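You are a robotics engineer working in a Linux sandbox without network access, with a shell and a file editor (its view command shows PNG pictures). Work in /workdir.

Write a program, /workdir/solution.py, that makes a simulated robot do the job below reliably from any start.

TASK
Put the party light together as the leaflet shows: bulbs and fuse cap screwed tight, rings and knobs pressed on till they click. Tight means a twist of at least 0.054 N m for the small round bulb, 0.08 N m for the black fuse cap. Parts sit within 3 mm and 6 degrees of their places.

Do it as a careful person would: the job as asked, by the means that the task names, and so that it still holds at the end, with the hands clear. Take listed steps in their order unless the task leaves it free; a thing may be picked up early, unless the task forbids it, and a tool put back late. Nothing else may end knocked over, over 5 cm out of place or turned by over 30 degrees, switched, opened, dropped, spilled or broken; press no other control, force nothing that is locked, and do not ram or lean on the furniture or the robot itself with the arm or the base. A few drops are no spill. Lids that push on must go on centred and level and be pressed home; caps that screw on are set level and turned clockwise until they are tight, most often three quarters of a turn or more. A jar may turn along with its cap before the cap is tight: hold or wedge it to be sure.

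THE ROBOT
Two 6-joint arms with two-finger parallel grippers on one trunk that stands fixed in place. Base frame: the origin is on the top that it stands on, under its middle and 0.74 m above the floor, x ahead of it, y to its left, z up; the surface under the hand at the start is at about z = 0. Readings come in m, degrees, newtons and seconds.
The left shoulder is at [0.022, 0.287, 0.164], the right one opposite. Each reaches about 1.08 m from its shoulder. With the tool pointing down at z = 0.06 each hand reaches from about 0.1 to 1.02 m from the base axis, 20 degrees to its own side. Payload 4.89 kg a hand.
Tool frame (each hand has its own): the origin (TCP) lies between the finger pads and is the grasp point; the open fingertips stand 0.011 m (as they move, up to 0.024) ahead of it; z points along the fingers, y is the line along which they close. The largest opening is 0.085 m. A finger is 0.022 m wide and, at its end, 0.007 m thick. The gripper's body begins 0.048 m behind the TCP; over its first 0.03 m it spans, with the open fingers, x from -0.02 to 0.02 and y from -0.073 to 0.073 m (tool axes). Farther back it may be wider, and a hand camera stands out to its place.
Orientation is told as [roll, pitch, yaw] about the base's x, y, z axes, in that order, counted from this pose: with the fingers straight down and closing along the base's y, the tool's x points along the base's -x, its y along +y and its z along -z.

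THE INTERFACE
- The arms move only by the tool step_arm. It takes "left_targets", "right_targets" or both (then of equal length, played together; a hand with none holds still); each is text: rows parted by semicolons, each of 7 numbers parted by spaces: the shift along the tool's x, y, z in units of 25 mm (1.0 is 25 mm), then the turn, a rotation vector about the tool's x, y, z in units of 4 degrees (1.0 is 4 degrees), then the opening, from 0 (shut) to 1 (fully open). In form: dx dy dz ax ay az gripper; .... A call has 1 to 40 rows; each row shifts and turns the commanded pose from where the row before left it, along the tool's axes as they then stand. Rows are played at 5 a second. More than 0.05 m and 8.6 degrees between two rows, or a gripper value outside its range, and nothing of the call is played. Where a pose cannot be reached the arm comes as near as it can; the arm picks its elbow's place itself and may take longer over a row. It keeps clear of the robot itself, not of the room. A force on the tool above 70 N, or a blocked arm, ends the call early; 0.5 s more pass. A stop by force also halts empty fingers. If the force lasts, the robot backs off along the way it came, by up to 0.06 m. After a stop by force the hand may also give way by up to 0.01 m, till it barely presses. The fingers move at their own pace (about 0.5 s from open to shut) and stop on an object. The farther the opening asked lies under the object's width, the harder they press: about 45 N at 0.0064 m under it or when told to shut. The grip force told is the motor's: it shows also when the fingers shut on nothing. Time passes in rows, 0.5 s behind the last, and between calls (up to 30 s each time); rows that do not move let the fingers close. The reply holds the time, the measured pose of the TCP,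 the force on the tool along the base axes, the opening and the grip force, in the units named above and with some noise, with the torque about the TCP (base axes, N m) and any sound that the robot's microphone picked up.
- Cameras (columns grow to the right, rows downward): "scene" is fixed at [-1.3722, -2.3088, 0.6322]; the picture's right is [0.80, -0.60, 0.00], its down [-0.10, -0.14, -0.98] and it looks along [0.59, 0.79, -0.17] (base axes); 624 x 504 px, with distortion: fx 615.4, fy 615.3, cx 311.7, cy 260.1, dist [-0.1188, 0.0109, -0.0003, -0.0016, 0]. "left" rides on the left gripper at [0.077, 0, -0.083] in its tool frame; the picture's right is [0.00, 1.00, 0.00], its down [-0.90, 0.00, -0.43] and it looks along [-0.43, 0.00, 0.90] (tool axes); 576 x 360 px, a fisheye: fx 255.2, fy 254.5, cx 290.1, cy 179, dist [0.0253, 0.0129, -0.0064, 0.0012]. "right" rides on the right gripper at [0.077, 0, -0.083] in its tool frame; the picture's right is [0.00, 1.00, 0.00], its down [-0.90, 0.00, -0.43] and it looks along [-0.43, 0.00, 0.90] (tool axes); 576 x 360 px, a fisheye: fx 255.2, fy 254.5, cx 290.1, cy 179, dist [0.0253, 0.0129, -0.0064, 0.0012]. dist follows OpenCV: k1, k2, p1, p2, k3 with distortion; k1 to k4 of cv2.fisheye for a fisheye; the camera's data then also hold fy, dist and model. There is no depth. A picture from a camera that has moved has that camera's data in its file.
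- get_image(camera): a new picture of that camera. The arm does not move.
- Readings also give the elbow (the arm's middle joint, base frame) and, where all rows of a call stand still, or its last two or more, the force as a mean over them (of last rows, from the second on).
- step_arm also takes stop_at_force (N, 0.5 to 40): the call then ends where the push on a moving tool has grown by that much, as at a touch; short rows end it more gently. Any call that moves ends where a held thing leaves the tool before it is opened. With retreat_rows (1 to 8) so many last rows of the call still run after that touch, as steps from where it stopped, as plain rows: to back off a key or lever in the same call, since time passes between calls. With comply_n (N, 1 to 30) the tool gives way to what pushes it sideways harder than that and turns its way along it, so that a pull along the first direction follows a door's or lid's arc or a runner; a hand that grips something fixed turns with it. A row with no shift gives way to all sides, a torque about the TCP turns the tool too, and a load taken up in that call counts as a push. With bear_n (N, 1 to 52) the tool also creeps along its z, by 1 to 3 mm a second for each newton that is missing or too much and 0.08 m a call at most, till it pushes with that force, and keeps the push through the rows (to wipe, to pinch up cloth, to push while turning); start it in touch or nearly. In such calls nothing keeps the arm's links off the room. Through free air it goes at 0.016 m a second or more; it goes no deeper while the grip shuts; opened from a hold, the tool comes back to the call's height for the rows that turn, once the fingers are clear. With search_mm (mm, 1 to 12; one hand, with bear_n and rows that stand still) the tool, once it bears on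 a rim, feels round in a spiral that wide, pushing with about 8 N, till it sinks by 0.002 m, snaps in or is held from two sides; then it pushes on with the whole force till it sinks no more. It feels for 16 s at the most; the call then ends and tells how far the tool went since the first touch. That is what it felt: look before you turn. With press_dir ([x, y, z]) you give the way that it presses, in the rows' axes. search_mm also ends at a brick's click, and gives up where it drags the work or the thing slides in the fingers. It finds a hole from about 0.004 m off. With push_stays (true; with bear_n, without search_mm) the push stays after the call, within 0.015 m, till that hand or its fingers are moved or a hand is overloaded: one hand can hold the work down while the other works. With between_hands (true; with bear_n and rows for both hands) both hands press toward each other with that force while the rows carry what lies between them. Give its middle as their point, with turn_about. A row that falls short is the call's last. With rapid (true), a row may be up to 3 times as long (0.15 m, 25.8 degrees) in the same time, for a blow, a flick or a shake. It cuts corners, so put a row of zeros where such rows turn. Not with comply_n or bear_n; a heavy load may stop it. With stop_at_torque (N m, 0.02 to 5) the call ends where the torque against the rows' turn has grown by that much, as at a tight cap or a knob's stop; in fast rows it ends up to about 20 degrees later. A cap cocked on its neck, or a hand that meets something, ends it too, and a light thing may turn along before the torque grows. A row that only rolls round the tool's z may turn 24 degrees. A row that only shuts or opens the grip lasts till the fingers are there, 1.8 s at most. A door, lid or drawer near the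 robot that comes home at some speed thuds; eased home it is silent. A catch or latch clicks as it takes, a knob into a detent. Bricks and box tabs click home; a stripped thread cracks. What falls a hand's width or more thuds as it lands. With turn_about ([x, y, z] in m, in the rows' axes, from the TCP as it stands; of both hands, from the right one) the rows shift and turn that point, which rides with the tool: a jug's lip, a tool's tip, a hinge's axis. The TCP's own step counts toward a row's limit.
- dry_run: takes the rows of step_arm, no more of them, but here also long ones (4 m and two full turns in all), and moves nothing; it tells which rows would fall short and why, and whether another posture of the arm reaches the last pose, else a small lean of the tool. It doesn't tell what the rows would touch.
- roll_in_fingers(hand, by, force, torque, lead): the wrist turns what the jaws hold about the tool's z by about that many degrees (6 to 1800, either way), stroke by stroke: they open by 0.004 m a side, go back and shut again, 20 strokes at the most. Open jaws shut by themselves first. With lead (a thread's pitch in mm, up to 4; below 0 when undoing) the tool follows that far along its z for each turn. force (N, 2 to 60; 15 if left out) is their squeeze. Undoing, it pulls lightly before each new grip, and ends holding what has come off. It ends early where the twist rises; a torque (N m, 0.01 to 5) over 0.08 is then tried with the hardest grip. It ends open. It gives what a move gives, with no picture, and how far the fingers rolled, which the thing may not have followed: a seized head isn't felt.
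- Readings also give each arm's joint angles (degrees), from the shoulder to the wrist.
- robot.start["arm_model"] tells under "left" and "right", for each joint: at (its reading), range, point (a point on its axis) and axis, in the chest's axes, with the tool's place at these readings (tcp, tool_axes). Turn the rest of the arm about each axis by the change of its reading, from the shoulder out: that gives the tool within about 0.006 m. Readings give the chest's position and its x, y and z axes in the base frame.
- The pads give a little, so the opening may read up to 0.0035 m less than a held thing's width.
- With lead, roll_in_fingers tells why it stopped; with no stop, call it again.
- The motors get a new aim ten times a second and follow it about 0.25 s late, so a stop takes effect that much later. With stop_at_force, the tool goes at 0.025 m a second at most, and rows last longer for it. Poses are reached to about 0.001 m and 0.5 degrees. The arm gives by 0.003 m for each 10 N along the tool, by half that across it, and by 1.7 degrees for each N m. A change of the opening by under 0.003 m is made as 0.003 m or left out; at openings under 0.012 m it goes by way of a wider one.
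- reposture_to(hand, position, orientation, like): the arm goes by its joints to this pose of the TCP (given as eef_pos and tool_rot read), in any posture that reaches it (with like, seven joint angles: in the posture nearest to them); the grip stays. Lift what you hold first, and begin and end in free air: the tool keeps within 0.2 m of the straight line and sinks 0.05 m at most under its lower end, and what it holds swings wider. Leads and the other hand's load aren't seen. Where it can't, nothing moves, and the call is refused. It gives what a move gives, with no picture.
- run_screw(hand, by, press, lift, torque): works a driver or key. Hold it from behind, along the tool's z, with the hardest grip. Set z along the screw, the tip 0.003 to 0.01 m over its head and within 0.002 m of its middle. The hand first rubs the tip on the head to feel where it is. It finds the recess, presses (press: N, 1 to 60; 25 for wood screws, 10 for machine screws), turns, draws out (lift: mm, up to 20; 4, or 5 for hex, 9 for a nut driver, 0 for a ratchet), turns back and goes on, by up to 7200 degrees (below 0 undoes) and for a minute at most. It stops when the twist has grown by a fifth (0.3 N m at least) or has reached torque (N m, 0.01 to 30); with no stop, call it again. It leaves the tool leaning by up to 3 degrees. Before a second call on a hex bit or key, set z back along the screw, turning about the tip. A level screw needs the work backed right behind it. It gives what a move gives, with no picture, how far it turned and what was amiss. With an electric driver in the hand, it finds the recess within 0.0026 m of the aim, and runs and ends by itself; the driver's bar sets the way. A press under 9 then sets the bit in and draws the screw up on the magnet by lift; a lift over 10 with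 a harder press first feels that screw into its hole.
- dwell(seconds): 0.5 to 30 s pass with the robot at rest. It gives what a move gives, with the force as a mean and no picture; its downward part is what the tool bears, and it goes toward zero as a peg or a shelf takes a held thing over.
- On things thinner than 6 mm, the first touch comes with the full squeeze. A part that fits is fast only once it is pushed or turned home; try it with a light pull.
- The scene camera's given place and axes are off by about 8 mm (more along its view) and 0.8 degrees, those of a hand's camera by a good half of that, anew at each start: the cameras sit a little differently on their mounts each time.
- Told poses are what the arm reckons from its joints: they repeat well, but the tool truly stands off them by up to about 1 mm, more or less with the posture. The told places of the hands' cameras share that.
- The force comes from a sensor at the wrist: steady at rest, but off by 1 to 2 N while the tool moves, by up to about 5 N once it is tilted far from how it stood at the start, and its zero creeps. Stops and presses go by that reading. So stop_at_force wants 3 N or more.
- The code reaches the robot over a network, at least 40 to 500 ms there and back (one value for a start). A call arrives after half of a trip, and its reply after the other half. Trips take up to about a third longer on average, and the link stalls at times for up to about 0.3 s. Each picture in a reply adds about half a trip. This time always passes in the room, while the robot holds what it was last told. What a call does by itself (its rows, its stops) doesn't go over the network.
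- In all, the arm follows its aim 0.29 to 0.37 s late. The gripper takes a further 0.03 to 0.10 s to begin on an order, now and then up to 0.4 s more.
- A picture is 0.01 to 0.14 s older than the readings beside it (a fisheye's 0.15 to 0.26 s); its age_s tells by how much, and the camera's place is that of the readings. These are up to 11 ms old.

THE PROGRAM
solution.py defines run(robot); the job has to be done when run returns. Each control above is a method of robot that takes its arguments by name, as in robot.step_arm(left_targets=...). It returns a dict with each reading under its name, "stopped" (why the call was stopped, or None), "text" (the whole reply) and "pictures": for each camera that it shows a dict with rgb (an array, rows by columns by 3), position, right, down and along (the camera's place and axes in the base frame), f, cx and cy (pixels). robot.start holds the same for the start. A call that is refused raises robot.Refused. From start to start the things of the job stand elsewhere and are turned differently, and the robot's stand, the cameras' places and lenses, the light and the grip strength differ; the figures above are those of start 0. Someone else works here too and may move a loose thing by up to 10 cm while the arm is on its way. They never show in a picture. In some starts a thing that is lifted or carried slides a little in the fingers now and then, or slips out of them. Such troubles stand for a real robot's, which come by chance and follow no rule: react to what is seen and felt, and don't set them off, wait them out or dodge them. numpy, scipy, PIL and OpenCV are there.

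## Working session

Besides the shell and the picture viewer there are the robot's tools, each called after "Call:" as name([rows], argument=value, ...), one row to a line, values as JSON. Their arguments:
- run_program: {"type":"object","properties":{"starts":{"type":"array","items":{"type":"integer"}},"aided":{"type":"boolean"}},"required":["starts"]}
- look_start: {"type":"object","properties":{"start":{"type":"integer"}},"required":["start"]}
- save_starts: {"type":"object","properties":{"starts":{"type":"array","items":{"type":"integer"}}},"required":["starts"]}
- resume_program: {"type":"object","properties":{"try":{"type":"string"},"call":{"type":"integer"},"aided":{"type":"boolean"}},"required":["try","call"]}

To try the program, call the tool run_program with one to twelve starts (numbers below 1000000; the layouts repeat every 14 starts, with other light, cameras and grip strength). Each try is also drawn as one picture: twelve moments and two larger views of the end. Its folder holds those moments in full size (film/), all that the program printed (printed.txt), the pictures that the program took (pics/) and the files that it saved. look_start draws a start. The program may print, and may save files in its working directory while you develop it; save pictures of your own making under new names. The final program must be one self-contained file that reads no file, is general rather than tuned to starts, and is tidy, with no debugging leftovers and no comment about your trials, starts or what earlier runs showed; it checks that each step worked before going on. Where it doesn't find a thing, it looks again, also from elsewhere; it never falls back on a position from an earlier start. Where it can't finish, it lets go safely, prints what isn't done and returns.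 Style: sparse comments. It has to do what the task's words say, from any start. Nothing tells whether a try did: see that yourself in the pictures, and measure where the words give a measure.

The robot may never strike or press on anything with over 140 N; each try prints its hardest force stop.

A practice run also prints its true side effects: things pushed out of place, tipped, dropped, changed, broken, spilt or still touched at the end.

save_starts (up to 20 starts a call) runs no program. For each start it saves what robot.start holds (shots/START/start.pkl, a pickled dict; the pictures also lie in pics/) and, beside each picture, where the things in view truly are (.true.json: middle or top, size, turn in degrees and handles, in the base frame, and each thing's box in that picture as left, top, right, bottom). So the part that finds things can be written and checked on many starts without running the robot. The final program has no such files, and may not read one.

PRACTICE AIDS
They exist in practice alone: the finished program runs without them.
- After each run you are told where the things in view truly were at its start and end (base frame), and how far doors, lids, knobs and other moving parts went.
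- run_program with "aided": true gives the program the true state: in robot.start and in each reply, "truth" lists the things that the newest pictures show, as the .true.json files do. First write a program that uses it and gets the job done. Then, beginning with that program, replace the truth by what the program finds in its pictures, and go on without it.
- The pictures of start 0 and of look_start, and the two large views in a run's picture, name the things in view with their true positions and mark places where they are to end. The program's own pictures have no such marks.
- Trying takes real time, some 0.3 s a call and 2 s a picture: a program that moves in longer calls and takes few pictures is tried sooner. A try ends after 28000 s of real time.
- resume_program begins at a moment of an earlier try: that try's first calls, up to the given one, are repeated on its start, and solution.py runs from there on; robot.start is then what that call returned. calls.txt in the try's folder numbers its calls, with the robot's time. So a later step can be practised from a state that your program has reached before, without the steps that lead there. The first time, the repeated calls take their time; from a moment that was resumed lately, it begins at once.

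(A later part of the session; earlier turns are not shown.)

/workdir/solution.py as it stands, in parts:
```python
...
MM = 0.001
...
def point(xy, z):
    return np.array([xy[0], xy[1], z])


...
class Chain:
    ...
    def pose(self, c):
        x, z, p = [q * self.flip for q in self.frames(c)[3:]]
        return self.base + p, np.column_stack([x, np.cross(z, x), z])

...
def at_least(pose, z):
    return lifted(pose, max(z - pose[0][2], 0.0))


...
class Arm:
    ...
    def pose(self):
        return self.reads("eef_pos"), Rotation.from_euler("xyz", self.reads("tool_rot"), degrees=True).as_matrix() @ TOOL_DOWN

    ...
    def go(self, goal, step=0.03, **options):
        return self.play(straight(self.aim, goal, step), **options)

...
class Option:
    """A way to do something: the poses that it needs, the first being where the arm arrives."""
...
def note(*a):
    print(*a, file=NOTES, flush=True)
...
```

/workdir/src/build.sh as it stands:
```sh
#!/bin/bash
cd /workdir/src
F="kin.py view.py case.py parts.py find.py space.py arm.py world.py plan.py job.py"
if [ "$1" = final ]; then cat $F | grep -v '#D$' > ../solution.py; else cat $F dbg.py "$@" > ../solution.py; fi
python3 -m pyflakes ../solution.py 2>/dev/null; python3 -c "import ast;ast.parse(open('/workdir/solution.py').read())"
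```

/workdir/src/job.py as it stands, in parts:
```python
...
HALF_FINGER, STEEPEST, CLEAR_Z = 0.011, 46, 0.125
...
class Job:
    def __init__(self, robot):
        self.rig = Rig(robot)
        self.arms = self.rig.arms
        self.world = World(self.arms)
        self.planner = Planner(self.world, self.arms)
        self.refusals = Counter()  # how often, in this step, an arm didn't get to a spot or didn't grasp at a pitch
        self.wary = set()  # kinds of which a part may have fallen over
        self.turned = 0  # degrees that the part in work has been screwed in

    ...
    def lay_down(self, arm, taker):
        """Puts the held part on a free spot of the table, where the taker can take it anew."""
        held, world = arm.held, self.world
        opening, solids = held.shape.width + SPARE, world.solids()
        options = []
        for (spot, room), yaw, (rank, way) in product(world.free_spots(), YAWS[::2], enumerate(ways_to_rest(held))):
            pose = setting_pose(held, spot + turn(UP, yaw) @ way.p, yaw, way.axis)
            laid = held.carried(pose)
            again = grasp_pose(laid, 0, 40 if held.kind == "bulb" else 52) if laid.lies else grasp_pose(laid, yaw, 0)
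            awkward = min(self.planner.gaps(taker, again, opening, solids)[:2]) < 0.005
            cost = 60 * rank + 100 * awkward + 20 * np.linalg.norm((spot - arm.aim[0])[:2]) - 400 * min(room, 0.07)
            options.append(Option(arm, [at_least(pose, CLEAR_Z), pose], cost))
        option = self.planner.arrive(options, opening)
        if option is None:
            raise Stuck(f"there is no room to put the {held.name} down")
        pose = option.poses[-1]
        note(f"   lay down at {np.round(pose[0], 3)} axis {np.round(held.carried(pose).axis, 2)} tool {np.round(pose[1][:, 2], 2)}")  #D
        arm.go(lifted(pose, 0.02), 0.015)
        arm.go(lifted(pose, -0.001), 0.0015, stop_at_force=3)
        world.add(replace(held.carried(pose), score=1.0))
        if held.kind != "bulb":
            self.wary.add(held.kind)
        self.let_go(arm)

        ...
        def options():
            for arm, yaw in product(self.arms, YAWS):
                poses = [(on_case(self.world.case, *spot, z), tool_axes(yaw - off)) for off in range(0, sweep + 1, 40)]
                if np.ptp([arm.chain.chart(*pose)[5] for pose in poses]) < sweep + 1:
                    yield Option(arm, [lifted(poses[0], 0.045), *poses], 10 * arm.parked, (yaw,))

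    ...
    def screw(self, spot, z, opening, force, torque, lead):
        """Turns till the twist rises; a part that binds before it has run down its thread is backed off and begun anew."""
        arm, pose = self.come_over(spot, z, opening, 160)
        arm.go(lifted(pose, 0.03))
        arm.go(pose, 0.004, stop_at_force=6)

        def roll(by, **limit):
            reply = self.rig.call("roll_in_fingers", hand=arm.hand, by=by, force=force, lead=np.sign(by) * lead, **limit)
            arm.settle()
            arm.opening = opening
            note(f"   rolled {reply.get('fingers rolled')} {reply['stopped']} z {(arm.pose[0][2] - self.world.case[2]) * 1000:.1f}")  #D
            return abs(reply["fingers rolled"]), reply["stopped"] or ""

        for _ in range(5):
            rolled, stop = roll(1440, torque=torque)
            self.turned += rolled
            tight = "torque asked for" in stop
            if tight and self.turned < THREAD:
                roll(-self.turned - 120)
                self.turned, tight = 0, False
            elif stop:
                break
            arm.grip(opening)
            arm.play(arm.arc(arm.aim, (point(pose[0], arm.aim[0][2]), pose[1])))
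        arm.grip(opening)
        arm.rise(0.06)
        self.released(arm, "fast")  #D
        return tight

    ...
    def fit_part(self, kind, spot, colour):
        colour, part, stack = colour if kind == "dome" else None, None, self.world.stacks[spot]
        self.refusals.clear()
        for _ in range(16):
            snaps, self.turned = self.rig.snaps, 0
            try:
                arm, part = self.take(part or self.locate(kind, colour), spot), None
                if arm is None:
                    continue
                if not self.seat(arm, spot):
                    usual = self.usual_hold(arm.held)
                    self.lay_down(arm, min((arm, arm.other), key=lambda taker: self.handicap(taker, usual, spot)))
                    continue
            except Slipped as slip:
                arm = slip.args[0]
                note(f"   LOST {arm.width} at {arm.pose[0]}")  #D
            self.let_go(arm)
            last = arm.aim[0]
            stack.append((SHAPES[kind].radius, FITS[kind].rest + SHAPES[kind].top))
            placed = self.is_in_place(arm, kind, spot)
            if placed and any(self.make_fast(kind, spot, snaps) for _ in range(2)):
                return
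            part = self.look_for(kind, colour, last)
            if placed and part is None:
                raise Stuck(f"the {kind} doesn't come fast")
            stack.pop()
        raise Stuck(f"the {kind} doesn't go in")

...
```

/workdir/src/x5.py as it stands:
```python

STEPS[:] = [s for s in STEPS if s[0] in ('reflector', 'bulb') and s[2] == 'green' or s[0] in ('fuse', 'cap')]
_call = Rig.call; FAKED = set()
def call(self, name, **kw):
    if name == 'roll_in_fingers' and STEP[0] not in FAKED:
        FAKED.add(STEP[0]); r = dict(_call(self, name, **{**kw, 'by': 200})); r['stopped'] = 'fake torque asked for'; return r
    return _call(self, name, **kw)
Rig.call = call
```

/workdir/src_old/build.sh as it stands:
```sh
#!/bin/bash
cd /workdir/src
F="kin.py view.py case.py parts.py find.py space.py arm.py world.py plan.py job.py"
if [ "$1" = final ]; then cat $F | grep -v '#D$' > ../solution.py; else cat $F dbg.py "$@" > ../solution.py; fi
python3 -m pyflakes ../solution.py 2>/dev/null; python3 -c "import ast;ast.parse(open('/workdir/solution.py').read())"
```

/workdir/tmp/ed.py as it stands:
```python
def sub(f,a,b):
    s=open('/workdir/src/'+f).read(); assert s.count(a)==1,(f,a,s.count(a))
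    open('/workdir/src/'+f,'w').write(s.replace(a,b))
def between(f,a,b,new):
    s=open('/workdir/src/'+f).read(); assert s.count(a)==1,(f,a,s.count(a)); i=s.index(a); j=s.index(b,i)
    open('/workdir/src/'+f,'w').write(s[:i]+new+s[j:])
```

```bash
cd /workdir; grep -v "   dry" runs/036_start160/notes.txt | cut -c1-200 | sed -n 1,110p
```

```text
calibration left [   -0.5     1.     -2.9    -2.2     3.8     1.9   304.9   140.1    58.  -1570.6   877.5]
calibration right [   -3.8    -1.6    -2.2     4.9    -4.8    -3.7   303.1   139.2    58.  -1568.7   856.7]
fuse(0.24,-0.28)0.50 red dome(0.36,0.41)0.98 yellow dome(0.42,0.51)0.94 blue dome(0.33,0.58)0.92 knob(0.57,-0.27)0.91 cap(0.10,-0.20)0.90 knob(0.08,-0.13)0.85 ring(0.45,0.08)0.83 green dome(0.18,0.51)
   pic 22 calibrate_closely
   pic 23 calibrate_closely
   pic 24 calibrate_closely
   pic 25 calibrate_closely
   pic 26 calibrate_closely
calibration left 16 [    0.2     0.8    -2.5    -2.6     2.      1.7   304.9   140.1    58.  -1570.6   901.3]
   pic 27 calibrate_closely
   pic 28 calibrate_closely
   pic 29 calibrate_closely
   pic 30 calibrate_closely
   pic 31 calibrate_closely
calibration right 16 [   -2.1    -1.8    -1.1     3.9    -9.6     0.4   304.4   139.2    58.  -1572.2   885.6]
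== reflector green t=123.7 call 58
take reflector [0.178 0.423 0.   ] right (-15, 33)
   pic 32 take
   glance [(array([-1.3, -1.9]), np.float64(0.72))]
   pic 33 take
   confirm [-0.1  0.3] 0.0 0.67 0.74
   TRUE table [0.6 1.1 0. ] tilt 0
   grip 0.0372 30.3
   pic 34 _gripped
   TRUE grip [-0.4  0.5 -0.3] tilt 0
   pic 35 sight
   SWUNG 45 [ 1. -1.  2.]
   case [-0.6  0.2 -0.3 -0.5] 0.94
   lay down at [0.141 0.27  0.037] axis [-1.  0.  0.] tool [ 0.21 -0.   -0.98]
   [76 step] stopped in row 16 (right hand): the force on the tool changed by as much as was asked; the commanded pose now lies on the row's line, as far along as the tool got
   pic 36 looks_at
      reflector tilt 90 to 179 [0.1513 0.2708 0.0187] 0.65 25.6
      reflector tilt 90 to 106 [0.1472 0.2568 0.0187] 0.34 13.1
      reflector tilt 90 to 106 [0.1472 0.2568 0.0187] 0.34 13.1
      reflector tilt 90 to -120 [0.1513 0.2814 0.0187] 0.28 5.1
      reflector tilt 90 to -172 [0.1503 0.2769 0.0187] 0.37 5.3
      reflector tilt 180 to 0 [0.1598 0.2906 0.007 ] 0.26 3.6
      reflector tilt 90 to 101 [0.1531 0.2612 0.0187] 0.30 5.2
      reflector tilt 90 to -125 [0.1526 0.283  0.0187] 0.24 7.0
      reflector tilt 0 to 0 [0.1544 0.2704 0.007 ] 0.27 0.1
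   pic 37 looks_at
   pic 38 looks_at
      reflector tilt 90 to 180 [0.1508 0.2699 0.0187] 0.49 58.1
      reflector tilt 90 to -0 [0.1508 0.27   0.0187] 0.42 11.3
      reflector tilt 90 to 180 [0.1508 0.2699 0.0187] 0.50 58.0
      reflector tilt 90 to 87 [0.1457 0.2705 0.0187] 0.27 -17.9
      reflector tilt 0 to 0 [0.1464 0.2686 0.007 ] 0.24 -25.1
      reflector tilt 90 to 180 [0.1508 0.2699 0.0187] 0.49 58.1
      reflector tilt 180 to 0 [0.1548 0.2739 0.007 ] 0.23 -28.4
      reflector tilt 90 to 73 [0.1511 0.2662 0.0187] 0.23 -29.2
   recognised reflector [0.151 0.27  0.019] [-1.  0.  0.] 0.49
take reflector [0.158 0.27  0.019] right (180, 0)
   pic 39 take
   glance [(array([-0.,  0.]), np.float64(0.57))]
   pic 40 take
   confirm [ 0.  -0.1] 0.5 0.55 0.54
   TRUE table [0.2 0.1 0.3] tilt 90
   grip 0.0364 25.4
   pic 41 _gripped
   TRUE grip [-0.2 -0.   0.7] tilt 90
   lay down at [0.143 0.27  0.026] axis [-1. -0. -0.] tool [-0. -0. -1.]
   [110 step] stopped in row 16 (right hand): the force on the tool changed by as much as was asked; the commanded pose now lies on the row's line, as far along as the tool got
   pic 42 looks_at
      reflector tilt 90 to 180 [0.1501 0.27   0.0187] 0.72 27.5
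      reflector tilt 180 to 0 [0.1584 0.2902 0.007 ] 0.25 9.1
      reflector tilt 90 to 180 [0.1501 0.27   0.0187] 0.72 27.5
      reflector tilt 90 to -128 [0.1524 0.2822 0.0187] 0.26 8.1
      reflector tilt 90 to -128 [0.1524 0.2822 0.0187] 0.26 8.1
      reflector tilt 90 to 95 [0.153  0.2609 0.0187] 0.31 6.2
      reflector tilt 90 to -92 [0.1514 0.2723 0.0187] 0.29 3.9
      reflector tilt 90 to 106 [0.1458 0.2559 0.0187] 0.30 5.9
      reflector tilt 0 to 0 [0.153  0.2678 0.007 ] 0.21 2.2
   pic 43 looks_at
   pic 44 looks_at
      reflector tilt 90 to 180 [0.1499 0.2697 0.0187] 0.54 58.2
      reflector tilt 90 to -0 [0.1498 0.2698 0.0187] 0.47 12.7
      reflector tilt 90 to 180 [0.1499 0.2697 0.0187] 0.54 58.4
      reflector tilt 90 to 90 [0.1521 0.2727 0.0187] 0.30 -18.9
      reflector tilt 0 to 0 [0.1525 0.2662 0.007 ] 0.23 -18.6
      reflector tilt 90 to 180 [0.1499 0.2697 0.0187] 0.54 58.4
      reflector tilt 90 to 101 [0.1518 0.261  0.0187] 0.21 -19.5
      reflector tilt 90 to -31 [0.1652 0.2786 0.0187] 0.17 -29.2
      reflector tilt 180 to 0 [0.1533 0.2746 0.007 ] 0.21 -31.7
   recognised reflector [0.15  0.27  0.019] [-1.  0.  0.] 0.54
take reflector [0.157 0.27  0.019] right (180, 0)
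   pic 45 take
   glance [(array([-0.3,  0.6]), np.float64(0.62))]
   pic 46 take
   confirm [ 0.1 -0. ] 1.1 0.58 0.56
   TRUE table [ 0.3 -0.1 -0.7] tilt 90
   grip 0.0364 24.8
   pic 47 _gripped
   TRUE grip [-0.3  0.8  0.7] tilt 90
   lay down at [0.143 0.27  0.026] axis [-1.  0. -0.] tool [-0.  0. -1.]
   [143 step] stopped in row 16 (right hand): the force on the tool changed by as much as was asked; the commanded pose now lies on the row's line, as far along as the tool got
   pic 48 looks_at
      reflector tilt 90 to 180 [0.1508 0.2721 0.0187] 0.70 26.2
      reflector tilt 90 to 100 [0.1527 0.2631 0.0187] 0.34 12.2
      reflector tilt 90 to 106 [0.1477 0.2597 0.0187] 0.31 13.0
      reflector tilt 90 to -135 [0.1556 0.2851 0.0187] 0.30 7.8
      reflector tilt 180 to 0 [0.1564 0.2914 0.007 ] 0.25 5.4
      reflector tilt 90 to -130 [0.1537 0.2845 0.0187] 0.28 5.7
      reflector tilt 90 to 180 [0.1508 0.2721 0.0187] 0.74 26.3
      reflector tilt 90 to 98 [0.1526 0.2631 0.0187] 0.33 12.6
      reflector tilt 0 to 0 [0.153  0.2671 0.007 ] 0.20 -1.5
   pic 49 looks_at
   pic 50 looks_at
      reflector tilt 90 to 179 [0.1504 0.2716 0.0187] 0.51 29.7
      reflector tilt 90 to -0 [0.1504 0.2716 0.0187] 0.47 3.4
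      reflector tilt 90 to 179 [0.1504 0.2716 0.0187] 0.51 29.7
```

```bash
cd /workdir/src; PYTHONPATH=../tmp python3 - <<'E'
from ed import *
sub('job.py', """                roll(-self.turned - 120)
                self.turned, tight = 0, False
""", """                roll(-self.turned - 120)
                arm.opening = arm.width - 0.004
                arm.go((point(arm.aim[0], pose[0][2]), arm.aim[1]), MM, stop_at_force=3)
                self.turned, tight = 0, False
""")
sub('job.py', """            cost = 60 * rank + 100 * awkward + 20 * np.linalg.norm((spot - arm.aim[0])[:2]) - 400 * min(room, 0.07)
            options.append(Option(arm, [at_least(pose, CLEAR_Z), pose], cost))
""", """            cost = 60 * rank + 100 * awkward + 20 * np.linalg.norm((spot - arm.aim[0])[:2]) - 400 * min(room, 0.07)
            cost += 55 * sum(np.linalg.norm(spot - used) < 0.06 for used in self.used_spots)
            options.append(Option(arm, [at_least(pose, CLEAR_Z), pose], cost, (spot,)))
""")
sub('job.py', """        pose = option.poses[-1]
        note(f"   lay down""", """        pose = option.poses[-1]
        self.used_spots += option.tag
        note(f"   lay down""")
sub('job.py', """        self.wary = set()""", """        self.used_spots = []  # where a part was put down in this step
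        self.wary = set()""")
sub('job.py', """        self.refusals.clear()
""", """        self.refusals, self.used_spots = Counter(), []
""")
E
./build.sh x5.py; cd ..; grep -n "used_spots" solution.py
```

```text
1402:        self.used_spots = []  # where a part was put down in this step
1646:            cost += 55 * sum(np.linalg.norm(spot - used) < 0.06 for used in self.used_spots)
1652:        self.used_spots += option.tag
1819:        self.refusals, self.used_spots = Counter(), []
```

Call:
run_program(starts=[160,173], aided=true)

```text
start 160: the program ran to its end; ended at 842 s after 394 calls; force stops 0; side effects: none; picture: runs/037_start160/film.png
truly, at the start (base frame, m): party light case middle [0.305, 0.14, 0.039], turned -90.0 degrees; lamp reflector middle [0.18, 0.184, 0.007], turned -155.0 degrees; red lamp dome middle [0.357, 0.407, 0.026], turned -106.0 degrees; yellow lamp dome middle [0.425, 0.506, 0.026], turned 27.0 degrees; lamp reflector middle [0.177, 0.109, 0.007], turned -65.0 degrees; green lamp dome middle [0.185, 0.508, 0.026], turned 95.0 degrees; lamp reflector middle [0.177, 0.423, 0.007], turned -144.0 degrees; blue lamp dome middle [0.326, 0.582, 0.026], turned 12.0 degrees; cartridge fuse middle [0.244, -0.279, 0.021], turned -104.0 degrees; small round bulb middle [0.178, 0.033, 0.01], turned -45.0 degrees; chrome dome ring middle [0.447, 0.082, 0.007], turned 114.0 degrees; small round bulb middle [0.374, -0.155, 0.01], turned -108.0 degrees; chrome dome ring middle [0.383, -0.225, 0.007], turned -79.0 degrees; small round bulb middle [0.473, -0.207, 0.01], turned 135.0 degrees; chrome dome ring middle [0.444, -0.123, 0.007], turned 15.0 degrees; small round bulb middle [0.16, -0.32, 0.01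], turned -121.0 degrees
truly, at the end (base frame, m): party light case middle [0.305, 0.14, 0.039], turned -90.0 degrees; lamp reflector middle [0.18, 0.184, 0.007], turned -155.0 degrees; red lamp dome middle [0.357, 0.407, 0.026], turned -106.0 degrees; lamp reflector middle [0.068, 0.305, 0.007], turned -91.0 degrees; yellow lamp dome middle [0.425, 0.506, 0.026], turned 27.0 degrees; lamp reflector middle [0.177, 0.109, 0.007], turned -65.0 degrees; green lamp dome middle [0.185, 0.508, 0.026], turned 95.0 degrees; lamp reflector middle [0.332, 0.096, 0.071], turned 30.0 degrees; blue lamp dome middle [0.326, 0.582, 0.026], turned 12.0 degrees; small round bulb middle [0.178, 0.033, 0.01], turned -45.0 degrees; chrome dome ring middle [0.447, 0.082, 0.007], turned 114.0 degrees; small round bulb middle [0.332, 0.096, 0.085], turned -168.0 degrees; chrome dome ring middle [0.383, -0.225, 0.007], turned -79.0 degrees; small round bulb middle [0.473, -0.207, 0.01], turned 135.0 degrees; chrome dome ring middle [0.444, -0.123, 0.007], turned 15.0 degrees; small round bulb middle [0.16, -0.32, 0.01], turned -121.0 degrees
left 0 sim 841.7 real 924

start 173: the program ran to its end; ended at 555 s after 206 calls; force stops 0; side effects: none; picture: runs/037_start173/film.png
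truly, at the start (base frame, m): party light case middle [0.28, 0.13, 0.039], turned -90.0 degrees; lamp reflector middle [0.437, 0.265, 0.007], turned -152.0 degrees; red lamp dome middle [0.198, 0.539, 0.026], turned -125.0 degrees; lamp reflector middle [0.147, 0.317, 0.007], turned -18.0 degrees; yellow lamp dome middle [0.339, 0.424, 0.026], turned -147.0 degrees; lamp reflector middle [0.305, 0.557, 0.007], turned 101.0 degrees; green lamp dome middle [0.415, 0.666, 0.026], turned -145.0 degrees; lamp reflector middle [0.246, 0.66, 0.007], turned 172.0 degrees; blue lamp dome middle [0.426, 0.438, 0.026], turned 172.0 degrees; cartridge fuse middle [0.228, -0.33, 0.021], turned -94.0 degrees; small round bulb middle [0.356, -0.336, 0.01], turned -93.0 degrees; chrome dome ring middle [0.121, -0.098, 0.007], turned 103.0 degrees; chrome dome ring middle [0.346, -0.133, 0.007], turned -102.0 degrees; small round bulb middle [0.432, -0.31, 0.01], turned -114.0 degrees; chrome dome ring middle [0.095, 0.079, 0.007], turned -169.0 degrees; small round bulb middle [0.555, -0.225, 0.01], turned 9.0 degrees
truly, at the end (base frame, m): party light case middle [0.279, 0.13, 0.039], turned -91.0 degrees; lamp reflector middle [0.437, 0.265, 0.007], turned -152.0 degrees; red lamp dome middle [0.198, 0.539, 0.026], turned -125.0 degrees; lamp reflector middle [0.147, 0.317, 0.007], turned -18.0 degrees; lamp reflector middle [0.305, 0.085, 0.071], turned 13.0 degrees; green lamp dome middle [0.415, 0.666, 0.026], turned -145.0 degrees; blue lamp dome middle [0.426, 0.438, 0.026], turned 172.0 degrees; cartridge fuse middle [0.232, -0.001, 0.074], turned 100.0 degrees; small round bulb middle [0.356, -0.336, 0.01], turned -93.0 degrees; chrome dome ring middle [0.121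, -0.098, 0.007], turned 103.0 degrees; small round bulb middle [0.086, -0.007, 0.01], turned 113.0 degrees; chrome dome ring middle [0.346, -0.133, 0.007], turned -102.0 degrees; small round bulb middle [0.306, 0.086, 0.085], turned -169.0 degrees; chrome dome ring middle [0.095, 0.079, 0.007], turned -169.0 degrees; small round bulb middle [0.555, -0.225, 0.01], turned 9.0 degrees; chrome dome ring middle [0.468, -0.151, 0.007], turned 152.0 degrees
left 0 sim 554.5 real 655
```

```bash
cd /workdir; grep -h "rolled\|lay down\|^take\|SWUNG\|TRUE fast\|^==" runs/037_start160/notes.txt runs/037_start173/notes.txt | cut -c1-200
```

```text
== reflector green t=120.2 call 58
take reflector [0.178 0.423 0.   ] right (-15, 33)
   SWUNG 40 [ 3. -3.  3.]
   lay down at [0.138 0.27  0.032] axis [-1. -0.  0.] tool [ 0.29  0.   -0.96]
take reflector [0.158 0.27  0.019] right (0, 0)
   lay down at [ 0.163 -0.11   0.026] axis [-1.  0.  0.] tool [ 0. -0. -1.]
take reflector [ 0.177 -0.11   0.019] right (0, 58)
== bulb green t=373.7 call 140
take bulb [ 0.153 -0.317  0.012] left (180, 40)
take bulb [ 0.365 -0.154  0.012] right (0, 40)
   rolled 200.0 fake torque asked for z 53.9
   rolled -320.0 it has come off its thread and is still held z 60.6
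   rolled 1050.0 None z 49.2
   rolled 18.0 the twist at the wrist rose to the torque asked for z 49.1
   TRUE fast [-0.6  0.3 -8. ] tilt 0
== fuse None t=638.9 call 195
take fuse [ 0.244 -0.28   0.005] right (0, 12)
== cap None t=673.1 call 214
take cap [ 0.103 -0.202  0.   ] left (-75, 0)
   rolled 200.0 fake torque asked for z 48.6
   rolled -260.0 it has come off its thread and is still held z 54.4
   rolled 1083.0 the twist at the wrist rose to the torque asked for z 44.1
== reflector green t=118.0 call 57
take reflector [0.304 0.558 0.   ] left (60, 0)
== bulb green t=170.1 call 78
take bulb [ 0.424 -0.306  0.012] left (0, 33)
   rolled 200.0 fake torque asked for z 53.4
   rolled -300.0 it has come off its thread and is still held z 61.0
   rolled 1048.0 the twist at the wrist rose to the torque asked for z 48.3
   TRUE fast [-1.3  0.1 -8. ] tilt 0
== fuse None t=321.6 call 111
take fuse [ 0.227 -0.329  0.005] left (-150, 0)
== cap None t=361.9 call 131
take cap [ 0.31  -0.244  0.   ] right (15, 0)
   rolled 200.0 fake torque asked for z 48.2
   rolled -320.0 it has come off its thread and is still held z 54.6
   rolled 1060.0 None z 44.5
   rolled 8.0 the twist at the wrist rose to the torque asked for z 44.9
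```

```bash
cd /workdir/src; ./build.sh; tail -5 ../solution.py
```

```text
    kind, spot, colour = STEP
    part = Part(kind, on_case(self.world.case, *spot, FITS[kind].rest), np.eye(3), colour)
    d, t = true_of(self, part)
    if d is not None: note(f"   TRUE {label} {np.round(d * 1000, 1)} tilt {t['tilt']}")
Job.confirmed, Job.gripped, Job.released = _confirmed, _gripped, _released
```

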